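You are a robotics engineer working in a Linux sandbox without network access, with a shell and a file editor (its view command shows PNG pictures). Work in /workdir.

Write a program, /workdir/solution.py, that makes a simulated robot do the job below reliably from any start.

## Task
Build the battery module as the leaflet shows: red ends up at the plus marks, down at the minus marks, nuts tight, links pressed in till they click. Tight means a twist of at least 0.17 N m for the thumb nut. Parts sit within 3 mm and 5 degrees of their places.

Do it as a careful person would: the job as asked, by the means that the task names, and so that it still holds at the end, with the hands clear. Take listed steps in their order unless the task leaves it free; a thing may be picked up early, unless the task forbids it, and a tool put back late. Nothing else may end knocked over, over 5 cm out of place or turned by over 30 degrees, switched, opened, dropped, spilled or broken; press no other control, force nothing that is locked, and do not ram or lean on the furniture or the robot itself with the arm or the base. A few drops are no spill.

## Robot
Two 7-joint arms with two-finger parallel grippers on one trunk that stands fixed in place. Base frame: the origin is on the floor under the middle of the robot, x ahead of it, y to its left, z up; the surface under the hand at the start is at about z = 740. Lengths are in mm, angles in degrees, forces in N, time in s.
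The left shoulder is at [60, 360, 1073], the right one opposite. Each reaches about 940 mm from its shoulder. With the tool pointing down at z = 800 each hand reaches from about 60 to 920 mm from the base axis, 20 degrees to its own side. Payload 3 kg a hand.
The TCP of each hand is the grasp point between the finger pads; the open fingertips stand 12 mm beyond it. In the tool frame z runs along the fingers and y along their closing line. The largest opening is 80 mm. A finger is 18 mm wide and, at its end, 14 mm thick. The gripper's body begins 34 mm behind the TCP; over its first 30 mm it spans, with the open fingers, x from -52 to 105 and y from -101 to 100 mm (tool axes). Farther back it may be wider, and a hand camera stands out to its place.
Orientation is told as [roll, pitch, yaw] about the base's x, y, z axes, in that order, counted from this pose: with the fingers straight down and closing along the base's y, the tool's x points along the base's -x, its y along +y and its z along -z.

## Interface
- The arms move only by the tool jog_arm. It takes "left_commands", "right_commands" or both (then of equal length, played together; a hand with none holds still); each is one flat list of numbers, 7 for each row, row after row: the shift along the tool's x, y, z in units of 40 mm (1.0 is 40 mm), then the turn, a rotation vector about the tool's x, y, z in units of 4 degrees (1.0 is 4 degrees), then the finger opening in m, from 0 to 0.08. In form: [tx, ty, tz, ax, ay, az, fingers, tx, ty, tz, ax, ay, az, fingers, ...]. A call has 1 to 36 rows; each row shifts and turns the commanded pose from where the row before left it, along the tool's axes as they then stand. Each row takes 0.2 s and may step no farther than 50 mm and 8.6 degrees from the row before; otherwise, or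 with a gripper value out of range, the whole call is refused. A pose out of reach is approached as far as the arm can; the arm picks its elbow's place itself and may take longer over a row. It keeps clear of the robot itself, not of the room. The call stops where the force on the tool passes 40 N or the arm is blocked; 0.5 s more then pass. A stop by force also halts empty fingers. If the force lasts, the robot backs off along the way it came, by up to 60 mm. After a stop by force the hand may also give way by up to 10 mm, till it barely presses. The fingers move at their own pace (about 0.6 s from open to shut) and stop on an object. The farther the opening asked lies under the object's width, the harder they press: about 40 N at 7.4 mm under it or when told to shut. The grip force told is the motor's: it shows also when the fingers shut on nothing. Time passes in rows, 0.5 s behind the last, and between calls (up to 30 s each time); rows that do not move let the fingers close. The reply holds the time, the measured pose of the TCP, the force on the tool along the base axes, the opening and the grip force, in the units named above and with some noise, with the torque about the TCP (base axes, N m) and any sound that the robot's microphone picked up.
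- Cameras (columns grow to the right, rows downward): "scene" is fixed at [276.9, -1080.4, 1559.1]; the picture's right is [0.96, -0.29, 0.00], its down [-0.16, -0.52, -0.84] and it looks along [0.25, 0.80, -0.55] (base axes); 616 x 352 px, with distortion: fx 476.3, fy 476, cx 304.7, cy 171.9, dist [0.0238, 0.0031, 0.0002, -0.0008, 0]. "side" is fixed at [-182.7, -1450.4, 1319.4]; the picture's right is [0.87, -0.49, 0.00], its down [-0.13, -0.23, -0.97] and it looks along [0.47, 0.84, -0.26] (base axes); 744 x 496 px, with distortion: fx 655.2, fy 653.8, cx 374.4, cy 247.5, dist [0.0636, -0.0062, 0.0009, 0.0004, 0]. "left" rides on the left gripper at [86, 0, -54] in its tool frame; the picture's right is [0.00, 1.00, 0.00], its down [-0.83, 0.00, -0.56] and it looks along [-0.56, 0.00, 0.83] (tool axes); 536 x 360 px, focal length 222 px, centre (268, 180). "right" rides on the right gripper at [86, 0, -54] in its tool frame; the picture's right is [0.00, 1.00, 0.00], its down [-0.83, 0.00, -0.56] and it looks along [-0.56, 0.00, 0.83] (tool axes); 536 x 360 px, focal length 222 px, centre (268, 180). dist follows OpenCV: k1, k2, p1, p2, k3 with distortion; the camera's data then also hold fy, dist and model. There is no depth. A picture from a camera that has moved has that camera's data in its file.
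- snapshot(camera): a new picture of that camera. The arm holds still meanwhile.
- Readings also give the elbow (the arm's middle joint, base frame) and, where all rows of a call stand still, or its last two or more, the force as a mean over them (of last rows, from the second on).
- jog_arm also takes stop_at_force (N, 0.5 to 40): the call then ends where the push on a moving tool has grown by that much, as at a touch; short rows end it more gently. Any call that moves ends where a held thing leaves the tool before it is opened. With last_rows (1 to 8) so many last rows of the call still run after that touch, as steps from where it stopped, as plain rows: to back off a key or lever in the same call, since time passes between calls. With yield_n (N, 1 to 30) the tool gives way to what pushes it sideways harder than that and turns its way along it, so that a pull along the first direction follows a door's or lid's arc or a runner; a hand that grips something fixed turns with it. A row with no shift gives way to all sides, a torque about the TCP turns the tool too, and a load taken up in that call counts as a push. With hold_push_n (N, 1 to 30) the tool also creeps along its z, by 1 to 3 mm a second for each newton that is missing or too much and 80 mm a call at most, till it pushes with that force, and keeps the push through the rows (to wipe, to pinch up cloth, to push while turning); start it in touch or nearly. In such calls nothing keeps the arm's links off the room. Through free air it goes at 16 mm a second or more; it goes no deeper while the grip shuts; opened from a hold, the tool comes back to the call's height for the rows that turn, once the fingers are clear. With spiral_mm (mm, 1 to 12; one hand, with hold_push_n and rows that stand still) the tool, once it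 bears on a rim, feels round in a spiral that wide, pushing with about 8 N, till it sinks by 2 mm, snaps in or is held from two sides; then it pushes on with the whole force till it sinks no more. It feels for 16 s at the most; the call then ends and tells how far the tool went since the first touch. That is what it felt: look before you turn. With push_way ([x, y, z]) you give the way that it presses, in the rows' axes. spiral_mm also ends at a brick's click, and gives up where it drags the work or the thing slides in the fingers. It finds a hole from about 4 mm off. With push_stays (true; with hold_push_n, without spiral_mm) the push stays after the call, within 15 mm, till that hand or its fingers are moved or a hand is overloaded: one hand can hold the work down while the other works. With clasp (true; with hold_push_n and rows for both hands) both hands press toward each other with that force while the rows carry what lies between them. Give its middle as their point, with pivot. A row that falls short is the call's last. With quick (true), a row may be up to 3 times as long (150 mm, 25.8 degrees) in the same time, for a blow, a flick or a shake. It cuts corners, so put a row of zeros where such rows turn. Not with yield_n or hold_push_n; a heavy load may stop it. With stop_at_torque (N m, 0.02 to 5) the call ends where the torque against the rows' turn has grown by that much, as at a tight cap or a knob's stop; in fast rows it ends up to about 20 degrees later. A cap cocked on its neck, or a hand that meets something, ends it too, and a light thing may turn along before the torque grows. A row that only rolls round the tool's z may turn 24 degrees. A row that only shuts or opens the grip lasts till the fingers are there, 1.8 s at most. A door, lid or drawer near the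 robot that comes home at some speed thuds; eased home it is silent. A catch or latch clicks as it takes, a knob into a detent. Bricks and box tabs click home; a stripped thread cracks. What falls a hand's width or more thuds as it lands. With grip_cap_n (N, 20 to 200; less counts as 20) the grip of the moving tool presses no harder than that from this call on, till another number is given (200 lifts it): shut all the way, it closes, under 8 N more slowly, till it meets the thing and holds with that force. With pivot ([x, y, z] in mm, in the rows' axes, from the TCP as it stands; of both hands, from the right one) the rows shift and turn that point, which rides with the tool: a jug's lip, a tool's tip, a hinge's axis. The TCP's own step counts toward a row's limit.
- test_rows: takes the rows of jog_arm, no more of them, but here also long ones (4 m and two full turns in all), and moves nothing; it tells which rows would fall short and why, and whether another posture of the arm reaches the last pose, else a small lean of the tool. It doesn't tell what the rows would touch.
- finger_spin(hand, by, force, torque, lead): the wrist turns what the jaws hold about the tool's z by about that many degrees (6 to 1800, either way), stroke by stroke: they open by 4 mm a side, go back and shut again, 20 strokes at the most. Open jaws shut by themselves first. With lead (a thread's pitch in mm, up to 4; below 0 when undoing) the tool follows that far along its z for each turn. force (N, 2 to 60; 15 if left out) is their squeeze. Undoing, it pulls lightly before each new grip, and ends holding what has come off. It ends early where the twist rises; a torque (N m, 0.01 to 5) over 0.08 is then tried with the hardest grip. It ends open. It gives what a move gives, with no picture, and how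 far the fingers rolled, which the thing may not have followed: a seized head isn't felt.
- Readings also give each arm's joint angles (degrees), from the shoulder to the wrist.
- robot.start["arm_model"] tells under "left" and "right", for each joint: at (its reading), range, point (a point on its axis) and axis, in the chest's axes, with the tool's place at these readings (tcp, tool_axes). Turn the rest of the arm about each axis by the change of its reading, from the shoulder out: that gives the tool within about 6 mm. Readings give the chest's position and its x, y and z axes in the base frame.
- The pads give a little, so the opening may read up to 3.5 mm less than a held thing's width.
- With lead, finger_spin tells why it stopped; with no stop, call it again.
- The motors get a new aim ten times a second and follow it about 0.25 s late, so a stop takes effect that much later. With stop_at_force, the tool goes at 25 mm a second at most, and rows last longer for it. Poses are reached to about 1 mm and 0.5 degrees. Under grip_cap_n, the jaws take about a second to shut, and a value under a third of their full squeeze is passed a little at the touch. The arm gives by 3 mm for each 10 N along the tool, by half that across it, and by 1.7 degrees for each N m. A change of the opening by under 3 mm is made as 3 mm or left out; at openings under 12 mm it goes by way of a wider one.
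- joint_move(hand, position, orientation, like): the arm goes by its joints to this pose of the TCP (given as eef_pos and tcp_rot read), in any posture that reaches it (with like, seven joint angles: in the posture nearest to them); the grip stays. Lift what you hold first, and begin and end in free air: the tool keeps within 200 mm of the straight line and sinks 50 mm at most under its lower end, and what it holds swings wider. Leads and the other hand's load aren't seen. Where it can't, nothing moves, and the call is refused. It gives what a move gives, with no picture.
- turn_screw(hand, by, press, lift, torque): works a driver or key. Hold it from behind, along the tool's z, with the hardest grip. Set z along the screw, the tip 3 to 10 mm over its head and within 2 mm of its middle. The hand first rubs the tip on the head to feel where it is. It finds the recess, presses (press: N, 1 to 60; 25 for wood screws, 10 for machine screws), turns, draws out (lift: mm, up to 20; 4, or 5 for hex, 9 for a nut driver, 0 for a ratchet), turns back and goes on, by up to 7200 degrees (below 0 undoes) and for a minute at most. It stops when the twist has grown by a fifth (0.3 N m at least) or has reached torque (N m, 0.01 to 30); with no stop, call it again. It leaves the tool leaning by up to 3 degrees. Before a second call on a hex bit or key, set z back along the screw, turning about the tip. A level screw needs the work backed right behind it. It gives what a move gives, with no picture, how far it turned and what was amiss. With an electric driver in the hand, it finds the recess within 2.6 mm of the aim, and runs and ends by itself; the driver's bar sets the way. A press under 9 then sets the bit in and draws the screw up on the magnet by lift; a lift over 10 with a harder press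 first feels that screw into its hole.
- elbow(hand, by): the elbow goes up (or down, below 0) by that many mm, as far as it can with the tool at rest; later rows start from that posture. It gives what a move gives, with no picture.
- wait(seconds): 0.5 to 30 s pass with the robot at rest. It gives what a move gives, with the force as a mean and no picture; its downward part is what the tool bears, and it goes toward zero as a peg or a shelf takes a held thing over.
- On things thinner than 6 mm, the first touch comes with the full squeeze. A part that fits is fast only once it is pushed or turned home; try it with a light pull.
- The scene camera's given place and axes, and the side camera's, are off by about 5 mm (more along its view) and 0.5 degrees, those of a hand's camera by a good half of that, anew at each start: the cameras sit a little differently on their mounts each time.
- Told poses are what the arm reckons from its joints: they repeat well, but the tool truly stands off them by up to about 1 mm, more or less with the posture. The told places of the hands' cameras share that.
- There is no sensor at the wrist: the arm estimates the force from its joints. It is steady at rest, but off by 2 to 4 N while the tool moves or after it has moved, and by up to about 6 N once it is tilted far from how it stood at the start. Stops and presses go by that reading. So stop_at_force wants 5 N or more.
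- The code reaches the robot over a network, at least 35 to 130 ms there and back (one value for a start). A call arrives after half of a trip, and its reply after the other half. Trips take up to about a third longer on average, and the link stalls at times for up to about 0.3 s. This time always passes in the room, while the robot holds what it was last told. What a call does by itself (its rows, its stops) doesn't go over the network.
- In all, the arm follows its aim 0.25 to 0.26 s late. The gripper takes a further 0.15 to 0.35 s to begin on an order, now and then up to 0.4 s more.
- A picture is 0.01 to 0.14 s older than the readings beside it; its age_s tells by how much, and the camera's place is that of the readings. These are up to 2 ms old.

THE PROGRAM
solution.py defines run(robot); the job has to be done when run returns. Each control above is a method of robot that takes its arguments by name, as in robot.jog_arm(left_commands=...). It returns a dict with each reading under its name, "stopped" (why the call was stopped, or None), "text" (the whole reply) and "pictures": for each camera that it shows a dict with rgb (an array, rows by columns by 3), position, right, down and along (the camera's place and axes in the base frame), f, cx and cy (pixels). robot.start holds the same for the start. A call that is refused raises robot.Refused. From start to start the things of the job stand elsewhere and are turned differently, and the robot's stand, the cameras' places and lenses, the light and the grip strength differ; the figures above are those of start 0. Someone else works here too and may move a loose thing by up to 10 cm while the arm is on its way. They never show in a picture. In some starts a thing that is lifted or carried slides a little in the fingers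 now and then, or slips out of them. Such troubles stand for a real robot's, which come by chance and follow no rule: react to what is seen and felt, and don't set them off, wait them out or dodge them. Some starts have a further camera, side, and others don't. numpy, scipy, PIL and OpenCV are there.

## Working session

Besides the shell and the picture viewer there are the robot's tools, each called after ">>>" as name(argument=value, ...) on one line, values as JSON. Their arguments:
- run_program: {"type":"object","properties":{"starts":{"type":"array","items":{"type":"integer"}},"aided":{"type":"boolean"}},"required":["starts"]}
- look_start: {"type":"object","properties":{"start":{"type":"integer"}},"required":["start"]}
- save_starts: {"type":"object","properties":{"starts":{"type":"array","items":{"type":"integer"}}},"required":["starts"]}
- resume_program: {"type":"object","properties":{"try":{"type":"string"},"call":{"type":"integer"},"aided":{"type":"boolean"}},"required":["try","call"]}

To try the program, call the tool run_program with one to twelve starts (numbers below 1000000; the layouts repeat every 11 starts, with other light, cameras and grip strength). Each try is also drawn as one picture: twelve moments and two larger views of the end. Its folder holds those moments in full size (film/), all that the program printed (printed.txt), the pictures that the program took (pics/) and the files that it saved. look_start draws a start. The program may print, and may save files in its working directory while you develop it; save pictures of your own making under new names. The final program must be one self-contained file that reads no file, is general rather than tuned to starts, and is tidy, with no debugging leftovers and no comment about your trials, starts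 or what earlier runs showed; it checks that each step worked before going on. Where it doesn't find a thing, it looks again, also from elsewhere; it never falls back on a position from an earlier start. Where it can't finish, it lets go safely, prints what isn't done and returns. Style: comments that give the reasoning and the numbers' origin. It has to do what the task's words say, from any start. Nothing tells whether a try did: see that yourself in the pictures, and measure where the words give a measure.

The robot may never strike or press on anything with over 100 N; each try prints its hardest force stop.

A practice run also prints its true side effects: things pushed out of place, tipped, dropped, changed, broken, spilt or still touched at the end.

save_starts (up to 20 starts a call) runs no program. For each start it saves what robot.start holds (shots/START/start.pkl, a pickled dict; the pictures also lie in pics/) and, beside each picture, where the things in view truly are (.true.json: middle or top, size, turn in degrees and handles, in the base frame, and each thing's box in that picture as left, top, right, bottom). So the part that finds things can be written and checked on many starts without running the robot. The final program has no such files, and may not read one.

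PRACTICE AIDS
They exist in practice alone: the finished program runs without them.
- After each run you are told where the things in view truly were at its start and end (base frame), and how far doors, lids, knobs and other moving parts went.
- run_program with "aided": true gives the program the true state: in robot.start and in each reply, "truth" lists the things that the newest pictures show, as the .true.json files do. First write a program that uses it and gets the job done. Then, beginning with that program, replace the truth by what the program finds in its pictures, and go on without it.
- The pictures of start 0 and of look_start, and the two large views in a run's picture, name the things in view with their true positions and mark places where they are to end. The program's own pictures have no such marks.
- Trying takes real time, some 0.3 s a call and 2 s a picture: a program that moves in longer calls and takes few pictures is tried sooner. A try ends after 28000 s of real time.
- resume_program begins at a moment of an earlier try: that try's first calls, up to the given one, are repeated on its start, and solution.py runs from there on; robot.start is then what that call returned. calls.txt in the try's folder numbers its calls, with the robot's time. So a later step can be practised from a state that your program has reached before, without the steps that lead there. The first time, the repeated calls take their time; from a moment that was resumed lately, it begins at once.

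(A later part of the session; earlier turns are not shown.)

```bash
cd /workdir; cat src/c_vision.py
```

```text
# ---------------------------------------------------------------- pictures

# A hand camera in the tool frame, as told: its columns are right, down and along.
CAMERA = pose([86, 0, -53.5], np.transpose([[0, 1, 0], [-0.8266, 0, -0.5628], [-0.5628, 0, 0.8266]]))
# For each colour class, the mix of red, green and blue (the table being 1, 1, 1) that is
# higher on it than round it. Mixes that sum to zero do not see shadows on the table.
EDGE_MIX = {"teal": (-1, 1, 0), "red": (1, -1, 0), "warm": (0.5, 0, -0.5), "pale": (1, 0, -1),
            "white": (0, 1, 0), "mark": (1, 0, 0), "dark": (0, -1, 0), "hole": (0, -1, 0)}
# For each colour class that is searched for, the prisms that may look like it.
LOOKS = {"teal": ["teal"], "red": ["red", "warm"], "orange": ["warm"], "warm": ["red", "warm"],
         "pale": ["pale", "white"], "white": ["pale", "white"], "dark": ["dark", "hole", None]}


def grown(mask, pixels):
    return cv2.dilate(mask.astype(np.uint8), np.ones((2 * pixels + 1,) * 2, np.uint8)) > 0


def ramp(value, zero, one):
    return np.clip((value - zero) / (one - zero), 0, 1)


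class View:
    """One picture of a hand camera, with colours taken relative to the table's."""

    def __init__(self, picture, arm):
        self.arm, self.opening = arm, arm.width
        self.rgb = picture["rgb"].astype(np.float32)
        self.focal, self.centre = picture["f"], np.array([picture["cx"], picture["cy"]]) - 0.5
        axes = Rotation.from_matrix(np.transpose([picture[k] for k in ("right", "down", "along")]))
        self.told = pose(picture["position"], axes.as_matrix()) @ np.linalg.inv(pose(
            CAMERA[:3, 3], Rotation.from_matrix(CAMERA[:3, :3]).as_matrix()))
        self.lead = self.told[:3, 3] - arm.told[:3, 3]
        self.size = np.array(self.rgb.shape[1::-1])
        pixels = np.dstack(np.meshgrid(*map(np.arange, self.size)))
        self.rays = np.dstack([(pixels - self.centre) / self.focal, np.ones(pixels.shape[:2])]).astype(np.float32)
        self.classify()
        self.cover([])

    @property
    def tool(self):
        return pose(self.told[:3, 3] + self.arm.bias, self.told[:3, :3])

    @property
    def camera(self):
        return self.tool @ nudged(CAMERA, self.arm.mount)

    def classify(self):
        smooth = cv2.GaussianBlur(self.rgb, (0, 0), 0.6) + 6  # the 6 calms the grain of dark pixels
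        if self.arm.table_colour is None:
            spots = pose([[x, y, TABLE] for x in range(350, 900, 10) for y in range(-450, 450, 10)])
            u, v, _, seen = self.pixels(spots[:, :3, 3])
            self.arm.table_colour = np.median(smooth[v[seen], u[seen]], 0)
        logs = np.log(smooth / self.arm.table_colour)
        like = (np.ptp(logs, axis=2) < 0.12) & (abs(logs[..., 1]) < 0.7)
        self.table = np.median(smooth[like], 0) if like.sum() > 2000 else self.arm.table_colour
        red, light, blue = np.moveaxis(np.log(smooth / self.table), 2, 0)
        red, blue = red - light, blue - light
        teal, warm = ramp(red, -0.25, -0.6), ramp(red, 0.45, 0.75)
        grey = ramp(red - blue, 0.1, 0.22) * (1 - warm)
        # A nut's top is a dark grey; its sides mirror the table, but far darker than a shadow.
        dark = np.maximum(ramp(light, -1.1, -1.6), grey * ramp(light, -0.5, -0.8))
        self.classes = {
            "teal": teal, "red": warm * ramp(blue, -0.6, -0.35), "orange": warm * ramp(blue, -0.35, -0.6),
            "warm": ramp(red - blue, 0.5, 0.9), "pale": grey * ramp(light, -0.9, -0.6),
            "white": grey * ramp(light, -0.15, 0.1), "dark": dark * (1 - teal) * (1 - warm),
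            "hole": ramp(light, 0.1, -0.3), "table": ramp(np.hypot(red, blue), 0.16, 0.08) * ramp(light, -1.2, -0.9)}
        self.classes["mark"] = np.maximum(self.classes["red"], grey * ramp(light, 0.1, 0.3))

    def edge_image(self, colour):
        return self.rgb @ (np.array(EDGE_MIX[colour]) / self.table).astype(np.float32)

    def project(self, points, camera=None):
        """Column, row and depth of points in the base frame."""
        camera = self.camera if camera is None else camera
        local = (points - camera[:3, 3]) @ camera[:3, :3]
        depth = local[..., 2:]
        return np.concatenate([self.centre + self.focal * local[..., :2] / np.maximum(depth, 1), depth], -1)

    def pixels(self, points):
        spots = self.project(points)
        inside = np.all((spots[..., :2] > 0) & (spots[..., :2] < self.size - 1), -1) & (spots[..., 2] > 10)
        u, v = np.moveaxis(np.clip(spots[..., :2] + 0.5, 0, self.size - 1).astype(int), -1, 0)
        return u, v, spots[..., 2], inside

    def render(self, prisms, frame):
        """For each pixel, the depth at which its ray meets the prisms (else infinite), and
        the number of the prism that it meets."""
        depth = np.full(self.rays.shape[:2], np.inf, np.float32)
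        number = np.full(depth.shape, -1, np.int8)
        eye = np.linalg.inv(frame) @ self.camera
        for k, prism in enumerate(prisms):
            spots = self.project(prism.corners, eye)
            low, high = np.zeros(2, int), self.size
            if spots[:, 2].min() > 1:
                low = np.clip(spots[:, :2].min(0), 0, self.size).astype(int)
                high = np.clip(spots[:, :2].max(0) + 2, 0, self.size).astype(int)
            if spots[:, 2].max() < 1 or (high <= low).any():
                continue
            window = np.s_[low[1]:high[1], low[0]:high[0]]
            slope = np.tensordot((prism.normals @ eye[:3, :3]).astype(np.float32), self.rays[window], (1, 2))
            reach = (prism.levels - prism.normals @ eye[:3, 3]).astype(np.float32)[:, None, None] / (slope + 1e-9)
            enter, leave = np.where(slope < 0, reach, 0).max(0), np.where(slope < 0, np.inf, reach).min(0)
            front = (enter < leave) & (enter < depth[window])
            depth[window][front], number[window][front] = enter[front], k
        return depth, number

    def cover(self, things):
        """Start afresh from what is known to stand in the picture: the hand and these things."""
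        hand = self.render([block(*box) for box in hand_boxes(self.opening)[:8]], self.tool)[0]
        self.depth = cv2.erode(hand, np.ones((5, 5), np.uint8))
        self.clutter = np.isfinite(self.depth)  # where any colour may show: the hand, the leaflet
        self.claimed = dict.fromkeys(self.classes, self.clutter)
        for thing in things:
            self.add(thing)

    def add(self, thing):
        depth, number = self.render(thing.shape.prisms, thing.pose)
        front = depth < self.depth
        self.depth = np.minimum(self.depth, depth)
        for colour, looks in LOOKS.items() if front.any() else ():
            mask = np.array([prism.colour in looks for prism in thing.shape.prisms] + [False])[number]
            self.claimed[colour] = (self.claimed[colour] & grown(~front, 2)) | grown(mask & front, 2)
        if thing.shape is LEAFLET:
            self.clutter = self.clutter | grown(number == 0, 2)

    def strange(self, colour):
        """Pixels of a colour that no known thing accounts for."""
        return (self.classes[colour] > 0.5) & ~self.claimed[colour] & ~self.clutter


# ---------------------------------------------------------------- fitting outlines

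def outline_samples(spots, merge):
    """Points 2 px apart on the outlines of convex point sets, as (set, corner, next corner,
    share of the way, normal). With merge, points that another set covers are left out."""
    hulls = [cv2.convexHull(s[:, :2].astype(np.float32), returnPoints=False).ravel() for s in spots]
    edges = []
    for points, hull in zip(spots, hulls):
        start, side = points[hull, :2], points[np.roll(hull, -1), :2] - points[hull, :2]
        length = np.maximum(np.linalg.norm(side, axis=1), 1e-6)
        edges.append((start, side, length, np.c_[side[:, 1], -side[:, 0]] / length[:, None]))
    for k, (hull, (start, side, length, normal)) in enumerate(zip(hulls, edges)):
        ends = np.cumsum(length)
        way = np.arange(1, ends[-1], max(2, ends[-1] / 400))
        i = np.searchsorted(ends, way)
        left = ends[i] - way
        keep = (length[i] < 6) | (np.minimum(left, length[i] - left) > 1.5)  # blur rounds the corners
        share = 1 - left / length[i]
        beyond = start[i] + share[:, None] * side[i] + normal[i]
        for j, (other, _, _, outward) in enumerate(edges):
            if merge and j != k:
                keep &= (beyond @ outward.T - np.sum(other * outward, 1)).max(1) > 1
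        yield hull[i][keep], np.roll(hull, -1)[i][keep], share[keep, None], normal[i][keep]


def nearest_edge(image, points, normals, reach):
    """How far along each normal the image falls most steeply, and by how much per pixel."""
    steps = np.arange(-reach - 1, reach + 1.01, 0.25)
    line = (points[:, None] + steps[:, None] * normals[:, None]).astype(np.float32)
    values = map_coordinates(image, [line[..., 1], line[..., 0]], order=3, cval=np.nan, prefilter=False)
    fall, steps = values[:, :-4] - values[:, 4:], steps[2:-2]
    peak = (fall[:, 1:-1] >= fall[:, :-2]) & (fall[:, 1:-1] >= fall[:, 2:])
    worth = np.where(peak, fall[:, 1:-1], 0) * np.exp(-0.5 * (steps[1:-1] / reach) ** 2)
    best, each = worth.argmax(1) + 1, np.arange(len(points))
    a, b, c = (np.nan_to_num(fall[each, best + k]) for k in (-1, 0, 1))
    shift = steps[best] + 0.25 * np.clip((a - c) / np.minimum(2 * (a - 2 * b + c), -1e-9), -1, 1)
    return shift, np.where(worth.max(1) > 0, b, 0)


class Outline:
    """Prisms whose joint outline is to match the edges in a view. `where` gives, for the
    unknowns, the camera's pose in the prisms' frame. `sides` may pick samples by their normal."""

    def __init__(self, view, prisms, where, merge=True, sides=None):
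        self.view, self.prisms, self.where, self.merge, self.sides = view, prisms, where, merge, sides
        self.images = {colour: view.edge_image(colour) for colour in EDGE_MIX.keys() & {p.colour for p in prisms}}

    def equations(self, unknowns, reach):
        view = self.view
        cameras = [self.where(unknowns + nudge) for nudge in 0.01 * np.eye(len(unknowns) + 1)[:, 1:]]
        prisms = [p for p in self.prisms if view.project(p.corners, cameras[0])[:, 2].min() > 10
                  and p.facing * (cameras[0][2, 3] - p.z[0]) >= 0]
        spots = [np.array([view.project(p.corners, camera) for camera in cameras]) for p in prisms]
        for prism, corners, (a, b, share, normals) in zip(
                prisms, spots, outline_samples([s[0] for s in spots], self.merge)):
            if prism.colour not in self.images:
                continue
            points = corners[:, a] * (1 - share) + corners[:, b] * share
            good = np.all((points[0, :, :2] > 2) & (points[0, :, :2] < view.size - 3), 1)
            if self.sides:
                good &= self.sides(normals)
            else:
                for offset in both(2):
                    u, v = np.clip(points[0, :, :2] + offset * normals + 0.5, 0, view.size - 1).astype(int).T
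                    good &= view.depth[v, u] > points[0, :, 2] - 3
            if good.any():
                points, normals = points[:, good, :2], normals[good]
                shift, fall = nearest_edge(self.images[prism.colour], points[0], normals, reach)
                slope = np.sum((points[1:] - points[0]) * normals, 2).T / 0.01
                yield np.c_[slope, np.ones(len(shift)), np.where(fall > 0.035, shift, np.nan)]  # weaker: grain


def fit(outlines, doubt, reaches=(5, 3, 2, 2)):
    """Unknowns (expected at 0, within `doubt`) that lay the outlines on the edges, by robust
    least squares, looking `reaches` px for an edge. Also gives the share that lies on one.
    Light and blur move all edges in or out by some 0.4 px; that is one more unknown."""
    unknowns, stiffness = np.zeros(len(doubt)), np.r_[doubt, 0.4] ** -2.0
    for reach in reaches:
        rows = np.vstack([np.zeros((0, len(doubt) + 2))]
                         + [row for outline in outlines for row in outline.equations(unknowns, reach)])
        found = rows[np.isfinite(rows[:, -1])]
        if len(found) < 10:
            return unknowns, 0.0
        slope, shift, step = found[:, :-1], found[:, -1], 0 * stiffness
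        for _ in range(8):
            rest = shift - slope @ step
            # Neighbouring samples err alike, so each counts as good to 1 px only.
            weighted = slope.T / (1 + (rest / max(0.3, 1.5 * np.median(abs(rest)))) ** 2)
            step = np.linalg.solve(weighted @ slope + np.diag(stiffness),
                                   weighted @ shift - stiffness * np.r_[unknowns, 0])
        unknowns = unknowns + step[:-1]
    return unknowns, np.sum(1 / (1 + (rest / 0.8) ** 4)) / len(rows)


def outlines_of(shape, view, where):
    prints = [prism for prism in shape.prisms if prism.facing]
    return [Outline(view, shape.solids, where), Outline(view, prints, where, merge=False)]


def refine(shape, views, frame, doubt, reaches=(5, 3, 2, 2), about=None):
    """The pose near `frame` that fits the views best, after the share of its outline that
    lies on edges. The doubt is in shifts and turns along the axes of the pose `about`."""
    about = pose(frame[:3, 3]) if about is None else about
    local = np.linalg.inv(about) @ frame

    def moved(x):
        return about @ pose(x[:3], turn(x[3:])) @ local

    outlines = []
    for view in views:
        if view.pixels(carry(frame, shape.probes[:, :3]))[3].any():
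            outlines += outlines_of(shape, view, lambda x, eye=view.camera: np.linalg.inv(moved(x)) @ eye)
    change, share = fit(outlines, doubt, reaches)
    return share, moved(change)


# ---------------------------------------------------------------- finding things

RANDOM = np.random.default_rng(0)
SLIDING = np.array([1, 1, 0.02, 0.02, 0.02, 1])  # how a thing that rests on the table can move
ANYHOW = np.ones(6)
SEATED = np.array([0.2, 0.2, 0.6, 0.3, 0.3, 0.2])  # a pocket, stud or hole leaves it little but its height


def agreement(shape, views, frames):
    """For each pose, the share of its surface in view that shows the shape's colours.
    What is hidden, or has that colour for a known reason, counts neither way."""
    hit, seen = np.zeros(len(frames)), np.zeros(len(frames))
    points = carry(frames, shape.probes[:, :3]).astype(np.float32)
    normals = (shape.probes[:, 3:] @ frames[:, :3, :3].transpose(0, 2, 1)).astype(np.float32)
    for view in views:
        u, v, depth, inside = view.pixels(points)
        sight = view.camera[:3, 3].astype(np.float32) - points
        facing = np.sum(sight * normals, 2) / np.linalg.norm(sight, axis=2)
        weight = np.clip(2 * facing, 0, 1) * (inside & (depth < view.depth[v, u] - 3))
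        for colour in sorted(set(shape.colours)):
            these = shape.colours == colour
            spots = v[:, these], u[:, these]
            counts = weight[:, these] * ~view.claimed[colour][spots]
            hit += np.sum(counts * view.classes[colour][spots], 1)
            seen += counts.sum(1)
    return hit / (seen + 0.06 * len(shape.probes) * np.sqrt(len(views)))  # the unseen earns nothing


def overlap(shape, views, frame):
    """How well the silhouette matches: the share of it that has the shape's colours, less the
    share of a 4 mm margin that has them too. Up to 1; near 0 where little of it is in view."""
    good, area = 0.0, 0.15
    for view in views:
        depth, number = view.render(shape.prisms, frame)
        whole, shown = number >= 0, depth < view.depth - 3
        if not shown.any():
            continue
        matches = [view.classes[prism.colour][shown & (number == k) & ~view.claimed[prism.colour]]
                   for k, prism in enumerate(shape.prisms) if prism.colour]
        matches = np.concatenate(matches)
        if len(matches):
            scale = view.focal / np.median(depth[whole])  # px per mm
            margin = grown(shown, int(np.ceil(4 * scale))) & ~whole
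            spill = (margin & view.strange(shape.seed)).sum() / max(margin.sum(), 1)
            weight = scale * len(matches) / max(whole.sum(), shape.area * scale ** 2 / 3)
            good, area = good + weight * (matches.mean() - spill), area + weight
    return good / area


def blobs(shape, view):
    """The rays through each unexplained patch of the shape's colour that suits its size."""
    count, labels, stats, middles = cv2.connectedComponentsWithStats(view.strange(shape.seed).astype(np.uint8))
    camera = view.camera
    for k in np.flatnonzero(stats[1:, cv2.CC_STAT_AREA] > 12) + 1:
        ray = camera[:3, :3] @ view.rays[int(middles[k, 1]), int(middles[k, 0])]
        depth = (TABLE + 15 - camera[2, 3]) / min(ray[2], -0.01)
        area = stats[k, cv2.CC_STAT_AREA] * (depth / view.focal) ** 2
        if shape is LEAFLET:
            fits = stats[k, cv2.CC_STAT_AREA] > 3000
        else:
            fits = 100 < area < 5 * shape.area and on_table(camera[:3, 3] + depth * ray, -120)
        if fits:
            yield camera[:3, 3], view.rays[labels == k] @ camera[:3, :3].T


def guesses(shape, views, count, resting):
    """Poses that put a point of the shape's surface on an unexplained pixel of its colour."""
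    patches = [patch for view in views for patch in blobs(shape, view)]
    if not patches:
        return np.zeros((0, 4, 4))
    each = count // len(patches) + 1
    count = each * len(patches)
    origins = np.repeat([origin for origin, _ in patches], each, 0)
    rays = np.vstack([RANDOM.choice(rays, each) for _, rays in patches])
    if resting:
        rests = RANDOM.integers(len(shape.rests), size=count)
        yaws = RANDOM.uniform(*both(40 if shape is LEAFLET else 180), (count, 1))  # it faces the robot
        axes = turn(yaws * EZ) @ np.array([rest[0] for rest in shape.rests])[rests]
        height = TABLE + np.array([rest[1] for rest in shape.rests])[rests]
    else:
        axes = Rotation.from_quat(RANDOM.normal(size=(count, 4))).as_matrix()
        height = TABLE - (shape.corners @ axes[:, 2].T).min(0) + 100 * RANDOM.random(count) ** 3
    anchors = np.einsum("nij,nj->ni", axes, RANDOM.choice(shape.anchors, count))
    reach = (height + anchors[:, 2] - origins[:, 2]) / np.minimum(rays[:, 2], -0.01)
    frames = pose(origins + rays * reach[:, None] - anchors, axes)
    return frames[on_table(frames[:, :3, 3]) & (reach > 0)]


def on_table(points, margin=0):
    """The table between its front edge, the wall at its left and the stock at its back."""
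    x, y = points[..., 0], points[..., 1]
    return (x > 260 + margin) & (x < 1060 - margin) & (y > -600 + margin) & (y < 620 - margin)


def climb(shape, views, frames, freedom):
    """Improve each pose by ever smaller random steps."""
    scores = agreement(shape, views, frames)
    for stride in np.geomspace(max(5, shape.lever / 8), 1, 5 + int(shape.lever / 60)):
        steps = RANDOM.normal(size=(len(frames), 24, 6)) * freedom * np.repeat([stride, 80 * stride / shape.lever], 3)
        trials = nudged(np.repeat(frames, 24, 0), steps.reshape(-1, 6))
        results = agreement(shape, views, trials).reshape(-1, 24)
        better = results.max(1) > scores
        frames[better] = trials.reshape(-1, 24, 4, 4)[np.arange(len(frames)), results.argmax(1)][better]
        scores = np.maximum(scores, results.max(1))
    order = np.argsort(-scores)
    return frames[order], scores[order]


def peaks(shape, views, frames, freedom, count):
    """Of many rough poses, up to `count` that differ and match well, the best first."""
    if not len(frames):
        return []
    chosen = []
    for frame in frames[np.argsort(-agreement(shape, views, frames))[:600]]:
        near = [np.linalg.norm(frame[:3, 3] - other[:3, 3]) < max(25, shape.lever / 4) for other in chosen]
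        if sum(near) < max(4, 32 / count) and len(chosen) < 4 * count:
            chosen.append(frame)
    distinct = []
    for frame, score in zip(*climb(shape, views, np.array(chosen), freedom)):
        if score > 0.2 and len(distinct) < count and all(apart(shape, frame, other) > 9 for other in distinct):
            distinct.append(frame)
    return sorted(((overlap(shape, views, frame), frame) for frame in distinct), key=first, reverse=True)


def judge(shape, views, frame, freedom):
    """The refined pose, after its quality: the mean of how its area and its edges match."""
    reaches = (20, 12, 6, 3, 2) if shape is LEAFLET else (6, 4, 2, 2)
    share, frame = refine(shape, views, frame, max(5, shape.lever / 10) * freedom, reaches)
    area = overlap(shape, views, frame)
    return min((area + share) / 2, 1.5 * area), frame


def best_pose(shape, views, rough, spread=3):
    """The pose of a part near a rough one, after its quality. The ways of resting differ
    little in outline, so each gets a search of its own, and the rarer ones must match better.
    A poor match means that the part leans on something or stands on it."""
    best = (0.0, rough)
    for axes, height, rarity in shape.rests:
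        places = np.c_[rough[:2, 3] + spread * RANDOM.normal(size=(300, 2)), np.full(300, TABLE + height)]
        frames = pose(places, turn(RANDOM.uniform(0, 360, (300, 1)) * EZ) @ axes)
        for area, frame in peaks(shape, views, frames, SLIDING, 3)[:2]:
            if area > best[0] - 0.25:
                quality, frame = judge(shape, views, frame, SLIDING)
                best = max(best, (quality - rarity, frame), key=first)
    if best[0] < 0.7:
        frames = nudged(rough, RANDOM.normal(size=(500, 6)) * RANDOM.random((500, 1)) * np.repeat([6, 30], 3))
        for _, frame in peaks(shape, views, frames, ANYHOW, 3):
            quality, frame = judge(shape, views, frame, ANYHOW)
            best = max(best, (quality - 0.08, frame), key=first)
    if shape is FRAME:  # its row of holes also fits one pitch off
        for frame in best[1] @ pose([[26, 0, 0], [-26, 0, 0]]):
            best = max(best, judge(shape, views, frame, SLIDING), key=first)
    return best


def renewed(shape, view, frame):
    """A part's pose from one close picture, after its quality. One picture tells height
    poorly, so what was known of the way it rests holds unless it matches clearly worse."""
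    freedom = ANYHOW / 2
    for axes, height, _ in shape.rests:
        up = frame[2, :3]  # in the part's axes
        level = axes[2] if abs(axes[2, 2]) > 0.9 else np.r_[up[:2] / max(np.hypot(*up[:2]), 0.01), axes[2, 2]]
        if abs(frame[2, 3] - TABLE - height) < 2.5 and angle(up, level) < 6:
            frame = pose([*frame[:2, 3], TABLE + height], frame[:3, :3] @ turn(swing(level, up)))
            freedom = SLIDING
    kept = judge(shape, [view], frame, freedom)
    other = best_pose(shape, [view], frame)
    alike = apart(shape, kept[1], other[1]) < 10
    return kept if kept[0] > other[0] - (0.12 if alike else 0.05) else other


def first(pair):
    return pair[0]


def apart(shape, a, b):
    """How far two poses differ, in mm, but for the shape's symmetry."""
    tilt = angle(a[:3, 2], b[:3, 2])
    spin = 0 if shape in (CELL, NUT) else 90 - abs(90 - angle(a[:3, 0], b[:3, 0]))
    return np.linalg.norm(a[:3, 3] - b[:3, 3]) + shape.lever * np.radians(max(tilt, spin))


def find(shape, views, count=1, seats=()):
    """Up to `count` things of a shape. Those in the seats or at rest on the table are looked for
    first, and a middling match is taken only when two searches have shown no better one."""
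    found, matches = [], [judge(shape, views, seat, SEATED) for seat in seats]
    DBG(shape.name, 'seats', [round(q, 2) for q, _ in matches]) if matches else 0  #DEV

    def accept(least):
        for quality, frame in sorted(matches, key=first, reverse=True):
            if quality > least and len(found) < count and overlap(shape, views, frame) > 0.25:
                found.append(Thing(shape, frame))
                for view in views:
                    view.add(found[-1])

    accept(0.68)
    for resting, least in (True, 0.68), (True, 0.56), (False, 0.56), (True, 0.5), (False, 0.5):
        if len(found) < count and (resting or shape in PARTS):
            frames = guesses(shape, views, 3000, resting)
            for _, frame in peaks(shape, views, frames, SLIDING if resting else ANYHOW, 6 + 2 * count):
                known = any(apart(shape, frame, other) < 9 for _, other in matches)
                if len(found) < count and not known and overlap(shape, views, frame) > 0.25:
                    matches.append(best_pose(shape, views, frame) if shape in PARTS
                                   else judge(shape, views, frame, SLIDING))
                    DBG(shape.name,round(matches[-1][0],2),(matches[-1][1][:3,3].round(1),round(angle(matches[-1][1][:3,2],EZ))),resting)  #DEV
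                    accept(0.68)
            accept(least)
    return found


def pad_outlines(view, mount):
    """The outer edges of the black finger pads: the one thing in view that rides with the tool."""
    def where(x):
        return nudged(CAMERA, mount(x))

    outlines = []
    for way in both(1):
        gap = view.opening / 2
        front = block(at(PAD[0]), sorted(way * np.array([gap + 1, gap + PAD[1]])), (-4, PAD[2]), "dark")
        top = block((PAD[3], 8), sorted(way * np.array([gap + 1, gap + PAD[4]])), at(PAD[5]), "dark")
        for face, end in ((front, -1), (top, 1)):
            outlines.append(Outline(view, [face], where,
                                    sides=lambda n, way=way, end=end: (way * n[:, 0] > 0.3) | (end * n[:, 1] > 0.95)))
    return outlines


def mount_from_pads(views):
    """A first value for how the camera sits off its told place, which may be 8 mm."""
    best = (0, np.zeros(6))
    for start in itertools.product((0, -5, 5), (0, -5, 5), (0,), (0,), (0,), (0,)):
        outlines = [outline for view in views for outline in pad_outlines(view, lambda x: start + x)]
        change, support = fit(outlines, [4, 4, 4, 0.1, 0.1, 0.1], (9, 6, 4, 2))
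        best = max(best, (support, start + change), key=first)
    return best[1]


def calibrate(arm, views, holder):
    """Fit the camera's mount to the finger pads and to the holder's marks, seen from several
    sides. Returns where the holder then stands for this arm."""
    marks, start = [prism for prism in holder.shape.prisms if prism.facing], arm.mount

    def holder_at(x):
        return nudged(holder.pose, [*x[6:9], 0, 0, x[9]])

    outlines = pad_outlines(views[-1], lambda x: start + x[:6]) + pad_outlines(views[-2], lambda x: start + x[:6])
    for view in views:
        outlines.append(Outline(view, marks, lambda x, tool=view.tool: np.linalg.inv(holder_at(x)) @ tool
                                @ nudged(CAMERA, start + x[:6]), merge=False))
    change, support = fit(outlines, [2, 2, 2, 0.5, 0.5, 0.5, 5, 5, 2, 2], (6, 4, 3, 2, 2))
    if support < 0.4:
        raise Trouble("the holder's marks are not seen clearly")
    arm.mount = start + change[:6]
    return holder_at(change)


def plus_marks(views, holder):
    """For each pocket, whether its mark is a red plus (else it is a white minus)."""
    votes = np.zeros(6)
    spots = np.array([[[x + dx, 31 + dy, 8.3] for dx in both(6) for dy in both(5)] for x in SLOTS])
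    for view in views:
        u, v, depth, inside = view.pixels(carry(holder.pose, spots))
        clear = inside & (depth < view.depth[v, u] + 5)
        votes += np.sum(clear * (view.classes["red"][v, u] - view.classes["white"][v, u]), 1)
    return votes > 0
```

```bash
cd /workdir; cat src/d_arm.py src/e_plan.py
```

```text
# ---------------------------------------------------------------- the arms

class Arm:
    """One arm, driven by absolute poses. The rows of jog_arm are relative to the
    commanded pose, which the robot does not tell, so it is tracked here as `aim`."""

    def __init__(self, robot, side):
        self.robot, self.side = robot, side
        self.sign = 1 if side == "left" else -1
        self.shoulder = np.array([60.0, 360.0 * self.sign, 1073.0])
        self.mount = np.zeros(6)  # how the camera sits off its told place
        self.bias = np.zeros(3)  # from the tool's place as a picture tells it to its true place
        self.lead = np.zeros(3)  # from the tool's reading to its place as a picture tells it
        self.table_colour = None
        self.part, self.grasp = None, None  # what it holds, and the tool's pose in that thing's frame
        self.clicked, self.first_posture = False, robot.start[side + "_joint angles"]
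        self.read(robot.start)
        self.aim, self.opening = self.tool, 80.0
        self.home = pose([400, 430 * self.sign, 1050], DOWN)  # clear of the work and of the other arm

    def read(self, reply):
        self.reply = reply
        axes = Rotation.from_euler("xyz", reply[self.side + "_tcp_rot"], degrees=True).as_matrix()
        self.told = pose(reply[self.side + "_eef_pos"], axes @ DOWN)
        self.width = reply[self.side + "_gripper_width"]
        self.clicked |= bool(re.search("heard:.*(snap|click)", reply["text"]))

    def call(self, control, **arguments):
        try:
            self.read(getattr(self.robot, control)(**arguments))
        except self.robot.Refused as refusal:
            raise Trouble(f"{control} is refused: {refusal}")
        return self.reply["stopped"]

    def miss(self, target):
        """How far the tool is off a pose, counting a degree as a millimetre."""
        return np.r_[self.tool[:3, 3] - target[:3, 3], rotvec(self.tool[:3, :3] @ target[:3, :3].T)]

    @property
    def tool(self):
        return pose(self.told[:3, 3] + self.lead + self.bias, self.told[:3, :3])

    @property
    def load(self):
        """The pose of what it holds."""
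        return self.tool @ np.linalg.inv(self.grasp)

    def correct(self, bias, views):
        """Take over the calibration: the views are of the arm at rest."""
        before = self.tool
        self.bias, self.lead = bias, np.median([view.lead for view in views], 0)
        self.aim = self.tool @ np.linalg.inv(before) @ self.aim

    def look(self, things=()):
        view = View(self.robot.snapshot(camera=self.side)["pictures"][self.side], self)
        view.cover(things)
        return view

    def wrist(self, tools):
        """The middle of the wrist. By the arm's model it lies 207 mm behind the TCP and 88 mm
        off the tool's axis, toward the shoulder."""
        axis = tools[..., :3, 2]
        behind = tools[..., :3, 3] - 207 * axis
        aside = np.cross(axis, np.cross(self.shoulder - behind, axis))
        return behind + 88 * aside / np.linalg.norm(aside, axis=-1, keepdims=True)

    def last_joint(self, tools):
        """The last joint's angle from the middle of its range, which is 166 degrees each way."""
        local = np.einsum("...i,...ij->...j", self.wrist(tools) - tools[..., :3, 3], tools[..., :3, :3])
        return (np.degrees(np.arctan2(local[..., 1], local[..., 0])) + 45 * self.sign + 180) % 360 - 180

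    def middle_yaw(self, tools):
        """The yaw of an upright tool with the last joint at the middle of its range."""
        out = tools[..., :3, 3] - 207 * tools[..., :3, 2] - self.shoulder
        return np.degrees(np.arctan2(out[..., 1], out[..., 0])) - 45 * self.sign

    def wrist_angles(self, tools):
        """The tool's lean (a rotation vector) and its yaw. The yaw is counted like the last
        joint's angle, so a plain blend of two never crosses that joint's stop."""
        lean = swing(-EZ, tools[..., :3, 2])
        across = np.einsum("...ij,...j->...i", turn(-lean), tools[..., :3, 1])
        yaw = np.degrees(np.arctan2(-across[..., 0], across[..., 1]))
        near = self.middle_yaw(tools) + self.last_joint(tools)
        return lean, near + (yaw - near + 180) % 360 - 180

    def strain(self, tools):
        """How awkward each tool pose is; infinite out of reach, which ends where the wrist is
        719 mm from the shoulder."""
        stretch = np.linalg.norm(self.wrist(tools) - self.shoulder, axis=-1)
        twist = abs(self.last_joint(tools))
        crossing = -self.sign * (tools[..., 1, 3] - 207 * tools[..., 1, 2])  # into the other arm's half
        cost = (0.1 * angle(tools[..., :3, 2], -EZ) + 0.15 * np.maximum(stretch - 660, 0) + np.maximum(stretch - 705, 0)
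                + 0.15 * np.maximum(twist - 110, 0) + 0.03 * np.maximum(crossing, 0))
        return np.where((stretch < 714) & (stretch > 280) & (twist < 158) & (crossing < 200), cost, np.inf)

    def between(self, start, end, step, twist):
        """Poses from start (left out) to end, at most step mm and twist degrees apart."""
        (lean0, yaw0), (lean1, yaw1) = self.wrist_angles(start), self.wrist_angles(end)
        sweep = np.hypot(yaw1 - yaw0, np.linalg.norm(lean1 - lean0))
        shift = end[:3, 3] - start[:3, 3]
        count = int(max(1, np.ceil(np.linalg.norm(shift) / step), np.ceil(sweep / twist)))
        while True:
            part = np.linspace(0, 1, count + 1)[:, None]
            axes = turn(lean0 + part * (lean1 - lean0)) @ turn((yaw0 + part * (yaw1 - yaw0)) * EZ) @ DOWN
            if np.linalg.norm(rotvec(axes[1:] @ axes[:-1].transpose(0, 2, 1)), axis=1).max() <= twist:
                return list(pose(start[:3, 3] + part * shift, axes)[1:])
            count += 1

    def rows(self, poses):
        out = []
        for before, after in zip([self.aim] + poses, poses):
            change = np.linalg.inv(before) @ after
            out += [*change[:3, 3] / 40, *rotvec(change[:3, :3]) / 4, self.opening / 1000]
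        return {self.side + "_commands": [float(value) for value in out]}

    def go(self, *way, opening=None, step=45, twist=8, rest=0, **options):
        """Move through the poses; returns why the robot stopped, or None."""
        if opening is not None:
            self.opening = float(np.clip(opening, 0, 80))
        poses = []
        for start, end in zip((self.aim,) + way, way):
            # The arm trails its aim by a row, so a still row keeps it from cutting a corner.
            poses += [start] * bool(poses) + self.between(start, end, step, twist)
        poses += (poses[-1:] or [self.aim]) * rest
        for done in range(0, len(poses), 36):
            batch = poses[done:done + 36]
            stopped = self.call("jog_arm", **self.rows(batch), **options)
            self.aim = batch[-1]
            if way and not (stopped or options) and size(self.miss(self.aim)) > 2.5:  # stretched far, it is slow
                LOGGO(self, self.miss(self.aim), {})  #DEV
                stopped = self.call("jog_arm", **self.rows([self.aim] * 5))
            if stopped or size(self.miss(self.aim)) > 15:
                break
        miss = self.miss(self.aim)
        LOGGO(self, miss, options)  #DEV
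        if stopped or "hold_push_n" in options:
            self.aim = self.tool
        elif way and self.reply[self.side + "_ft_force"][2] < 4.5:  # pressing, it keeps its aim
            # Half of a small miss is taken as an error of the tracked aim, half as joint friction.
            self.aim = nudged(self.aim, miss / 2) if size(miss) < 2.5 else self.tool
        if self.part and self.width < 5:
            name, self.part = self.part.shape.name, None
            raise Trouble(f"the {name} slipped out of the fingers")
        return stopped

    def reach(self, *way, **options):
        """Move through free air, and make sure of having arrived."""
        stopped = self.go(*way, **options)
        if not stopped and 4 < size(self.miss(way[-1])) < 20:
            stopped = self.go(way[-1], **options)
        if stopped or size(self.miss(way[-1])) > 4:
            raise Trouble(f"the {self.side} arm did not get through: {stopped or 'it fell short'}")

    def push(self, force, *way, **options):
        """Press straight down with a force, at rest or along a way."""
        down = [float(value) for value in -self.tool[2, :3]]
        self.go(*way, rest=4, hold_push_n=force, push_way=down, **options)

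    def unwind(self):
        """Long work leaves the joints near their stops; take up the posture of the start again."""
        self.call("joint_move", hand=self.side, position=self.home[:3, 3].tolist(), orientation=[0, 0, 0],
                  like=list(self.first_posture))
        log('  unwound', self.reply[self.side + '_joint angles'], self.tool[:3, 3])  #DEV
        self.aim = self.tool

    def reaches(self, way):
        poses = []
        for start, end in zip([self.aim] + way, way):
            poses += self.between(start, end, 1000, 45)
        try:
            text = self.robot.test_rows(**self.rows(poses))["text"]
        except self.robot.Refused:
            return False
        log('   test_rows', text[:300]) if "every row is in reach" not in text else 0  #DEV
        return "every row is in reach" in text

# ---------------------------------------------------------------- planning

def face(across, along, spacing):
    """Points on a face that the pads press on."""
    return np.array([[x, 0, z] for x in np.arange(-across, across + 0.1, spacing) for z in np.arange(*along, spacing)])


# The ways to take each part: a pose in the part whose y is the closing line, the width,
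# and, in that pose, the best places of the TCP (x, z) and the face that is pressed.
# A link is taken by its handle's sides, by its ends or, lying, between handle and peg.
GRIPS = {
    CELL: [(pose(axes=turn(90 * EZ)), 21, [(0, z) for z in (-29, -10, 10, 29)], face(0, (-35, 35), 1))],
    NUT: [(pose(axes=turn(90 * EZ)), 24.3, [(0, 8)], face(0, (-2.5, 8.3), 0.8))],
    FRAME: [(pose(), 36, [(x, 0) for x in (0, -30, 30, -60, 60)], face(80, (-6, 7), 3))],
    LINK: [(pose(), 13.2, [(0, 4)], face(18, (-2, 10), 3)),
           (pose(axes=turn(90 * EZ)), 39.4, [(0, 4)], face(6, (-2, 10.5), 2.4)),
           *((pose([x, 0, -0.5], turn(way * EX)), 22, [(0, 0)], face(3, (-3, 4), 2))
             for x in both(13) for way in both(90))],
}
# The least room that each of hand_boxes needs; the wrist's shape is known only roughly.
MARGINS = np.array([1.5] * 6 + [3] * 5 + [5] * 2)
RELEASE = 9  # the fingers open by this much to let go
FINGERTIPS = np.array([[x, 0, 12] for x in both(9)])
SIDE_VIEW = np.array([[x, 0, z] for xs, _, zs in hand_boxes(0) for x in xs for z in zs])


def squared(axes):
    """The axes without a tilt of up to 5 degrees: the pads square a part as they shut."""
    up = axes[2]
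    return axes @ turn(swing(up.round(), up)) if abs(up).max() > 0.996 else axes


def twins(shape, frame):
    """The poses in which a part looks the same; a round one gets its x level first."""
    axes = frame[:3, :3]
    if shape in (CELL, NUT) and abs(axes[2, 2]) < 0.99:
        level = np.cross(EZ, axes[:, 2]) / np.linalg.norm(np.cross(EZ, axes[:, 2]))
        axes = np.transpose([level, np.cross(axes[:, 2], level), axes[:, 2]])
    spins = np.arange(0, 360, 15 if shape in (CELL, NUT) else 180)
    return pose(frame[:3, 3], squared(axes) @ turn(spins[:, None] * EZ))


def room(arm, tool, opening, cloud, load=None):
    """How far the hand, with the corners of its load, stays clear of the points and the table,
    beyond its margins. More than 30 mm is not told apart."""
    boxes, margins = hand_boxes(opening), MARGINS
    if load is not None:
        boxes, margins = np.r_[boxes, [np.c_[load.min(0), load.max(0)]]], np.r_[margins, 1.5]
    lowest = tool[2, 3] + (boxes * tool[2, :3, None]).min(2).sum(1)
    cloud, wrist = cloud[cloud[:, 2] > lowest.min() - 30], arm.wrist(tool)
    round_wrist = np.linalg.norm(cloud - wrist, axis=1).min(initial=wrist[2] - TABLE) - 70  # a ball of 60 mm radius
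    local = (cloud - tool[:3, 3]) @ tool[:3, :3]
    local = local[np.all(abs(local[:, :2]) < 140, 1), None]
    gaps = np.linalg.norm(np.maximum(np.maximum(boxes[..., 0] - local, local - boxes[..., 1]), 0), axis=2)
    return min((gaps - margins).min(initial=30), round_wrist, 6 * (lowest.min() - TABLE - 1))


def shaft_room(arm, tool, opening, cloud):
    """The room on the way straight down to a tool pose."""
    least = np.inf
    for height in (0, 12, 30, 60, 100):
        least = min(least, room(arm, raised(tool, height), opening, cloud))
        if least < 0:
            break
    return least


def grasps(shape, start, end, lean):
    """The grasps (tool poses in the part's frame) that keep the hand 2 mm off the table at
    both poses of the part, each with its width and cost. The TCP backs away from its best
    place as far as that needs, while enough of the face stays between the pads."""
    for grip, width, places, points in GRIPS[shape]:
        closing = grip[:3, 1]
        if abs(start[2, :3] @ closing) > 0.45 or abs(end[2, :3] @ closing) > 0.07:
            continue
        floors = [(frame[2, :3], frame[2, 3] - TABLE - 2, SIDE_VIEW) for frame in (start, end)]
        if shape is LINK and abs(closing[2]) < 0.5:  # the fingertips stay on the handle, above the wider plate
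            floors.insert(0, (EZ, 2.2, FINGERTIPS))
        for offset, z in places:
            tools = grip @ pose([offset, 0, z], tool_axes(0, np.arange(-180, 180, 3.0)))
            for up, height, corners in floors:
                lack = np.maximum(-height - (carry(tools, corners) @ up).min(1), 0)
                tools[:, :3, 3] += lack[:, None] * (up - (up @ closing) * closing)
            local = carry(np.linalg.inv(tools) @ grip, points)
            bite = np.sum((abs(local[..., 0]) < 8) & (abs(local[..., 2] - 3) < 7.5), 1)
            heights = tools[:, :3, 3] @ (start[2, :3] + end[2, :3])
            costs = 0.8 * np.maximum(12 - bite, 0) + 0.1 * abs(offset) - 0.1 * heights * (shape is CELL)
            leans = [angle(tools[:, :3, 2], -frame[2, :3]) for frame in (start, end)]
            for k in np.flatnonzero((bite >= 4) & (leans[0] < 76) & (leans[1] < lean)):
                yield tools[k], width, costs[k]


def crowding(space):
    return 1.5 * max(6 - space, 0) if space > 0 else np.inf


class Targets:
    """Poses for a part that differ in place and yaw only, each with a cost.
    There the tool may lean by `lean` at most."""

    def __init__(self, poses, costs, lean=76):
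        self.poses, self.costs, self.lean = poses, costs, lean

    def rough_costs(self, arm, grasp):
        return self.costs + arm.strain(self.poses @ grasp)

    def best(self, arm, grasp, width, cloud):
        """The cheapest pose at which this grasp has room to open, after its cost."""
        costs, best = self.rough_costs(arm, grasp), (np.inf, None)
        for k in np.argsort(costs):
            if costs[k] < best[0]:
                space = shaft_room(arm, self.poses[k] @ grasp, width + RELEASE, cloud)
                best = min(best, (costs[k] + crowding(space), self.poses[k]), key=first)
        return best


class Move:
    """One arm takes a part with the tool at `pick` and brings it to the pose `target`.
    With a width of 0 the part is not taken, but dragged."""

    def __init__(self, arm, pick, grasp, width, target=None):
        self.arm, self.pick, self.grasp, self.width, self.target = arm, pick, grasp, width, target
        self.opening, self.seats = 80, False

    def way(self):
        place = self.target @ self.grasp
        lifted = [raised(self.pick, 90), raised(place, 50)] if self.width else []
        return [raised(self.pick, 60), self.pick, *lifted, place]


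def rough_moves(arms, part, targets):
    """All moves within the arms' reach, each after the least that it can cost."""
    kinds = {}
    for start in twins(part.shape, part.pose):
        kind = tuple(start[2, :3].round(1) + 0.0)  # twins with the same side up share their grasps
        if kind not in kinds:
            kinds[kind] = [(grasp, width, cost, [targets.rough_costs(arm, grasp).min() for arm in arms])
                           for grasp, width, cost in grasps(part.shape, start, targets.poses[0], targets.lean)]
        for k, arm in enumerate(arms) if kinds[kind] else ():
            picks = start @ np.array([grasp for grasp, *_ in kinds[kind]])
            turning = np.linalg.norm(rotvec(picks[:, :3, :3] @ arm.aim[:3, :3].T), axis=1)
            idle = np.linalg.norm(arm.aim[:3, 3] - arm.home[:3, 3]) < 20
            for pick, strain, (grasp, width, cost, ends) in zip(picks, arm.strain(picks) + 0.015 * turning, kinds[kind]):
                if np.isfinite(strain + ends[k]):
                    yield cost + strain + 2 * idle + ends[k], Move(arm, pick, grasp, width)


def best_move(arms, part, targets, cloud, possible):
    """The cheapest move that has room at both ends and passes the test `possible`.
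    Room is costly to work out, so that is done only while a move may yet be the best."""
    queue, ready, ends = sorted(rough_moves(arms, part, targets), key=first, reverse=True), [], {}
    around = np.vstack([cloud, part.cloud()])
    while queue or ready:
        if ready and (not queue or ready[-1][0] <= queue[-1][0]):
            move = ready.pop()[1]
            if possible(move):
                return move
            for others in (queue, ready):  # its near neighbours would fail alike
                others[:] = [pair for pair in others if pair[1].arm is not move.arm
                             or np.linalg.norm(rotvec(pair[1].pick[:3, :3] @ move.pick[:3, :3].T)) > 16]
            continue
        cost, move = queue.pop()
        space, move.opening = max((shaft_room(move.arm, move.pick, move.width + gap, around), move.width + gap) for gap in (16, 10))
        if space > 0:
            key = move.arm, move.grasp.tobytes()
            if key not in ends:
                ends[key] = targets.best(move.arm, move.grasp, move.width, cloud)
            end_cost, move.target = ends[key]
            if move.target is not None:
                cost += crowding(space) + end_cost - targets.rough_costs(move.arm, move.grasp).min()
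                ready = sorted(ready + [(cost, move)], key=first, reverse=True)
    return None


def drags(arms, part, cloud):
    """Moves that slide a flat part over the table under one fingertip of the open hand, the
    shortest first. The part runs straight when it is pressed at its middle or its leading end."""
    points, length = part.cloud(), np.cross(EZ, np.cross(part.pose[:3, 0], EZ))
    top = points[:, 2].max()
    low = cKDTree(cloud[(cloud[:, 2] > TABLE + 1) & (cloud[:, 2] < top + 5), :2])
    clear = min(6, low.query(points[:, :2])[0].min() - 1)
    yaws, pitches, fingers = np.reshape(np.meshgrid(range(0, 360, 15), range(-30, 46, 6), both(46)), (3, -1))
    axes = tool_axes(yaws, pitches)
    tips = np.einsum("nij,jn->ni", axes, [-9 * np.sign(pitches), fingers, np.full(len(axes), 12)])  # the lowest edge
    presses = []
    for arm, end in itertools.product(arms, (0, -1, 1)):
        tools = pose([*(part.place + 0.55 * end * part.shape.lever * length)[:2], top] - tips, axes)
        presses += [(strain + crowding(room(arm, tool, 80, cloud)), arm, end, tool)
                    for strain, tool in zip(arm.strain(tools), tools) if strain < np.inf]
    presses = sorted((press for press in presses if press[0] < np.inf), key=first)[:100]
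    for far, way in itertools.product((50, 80, 120, 180), range(0, 360, 30)):
        shift = far * turn(way * EZ) @ length
        steps = np.linspace(0, 1, far // 10 + 1)[:, None] * shift
        if on_table(part.place + shift, 100) and low.query((points + steps[:, None])[..., :2])[0].min() > clear:
            for _, arm, end, tool in presses:
                if (not end or end * length @ shift > 0.8 * far) and arm.strain(pose(shift) @ tool) < np.inf and all(
                        shaft_room(arm, pose(step) @ tool, 80, cloud) > 0 for step in [*steps[::-2], steps[0]]):
                    yield Move(arm, tool, np.linalg.inv(part.pose) @ tool, 0, pose(shift) @ part.pose)
                    break


def route(arm, end, opening, cloud):
    """The lowest free way to a tool pose: straight up, across, straight down. Where the
    leaflet is in the way of that, the hand draws back toward the robot to turn."""
    load = carry(np.linalg.inv(arm.grasp), arm.part.shape.corners) if arm.part else None
    for limit in (np.inf, 620, 500):
        for height in np.arange(TABLE + 60, 1060, 20):
            way = list(raised(np.array([arm.aim, end]), np.maximum(height - np.r_[arm.aim[2, 3], end[2, 3]], 0)))
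            way[1:1] = [nudged(p, [min(limit - p[0, 3], 0), 0, 0, 0, 0, 0]) for p in way if limit < np.inf]
            poses = [p for a, b in zip(way, way[1:]) for p in arm.between(a, b, 20, 10)]
            if all(room(arm, p, opening, cloud, load) > 14 for p in way[:1] + poses[::-1]):
                way = [arm.aim] + way + [end]
                return [b for a, b in zip(way, way[1:]) if not np.allclose(a, b)] or [end]
    raise Trouble("no free way for the hand")
```

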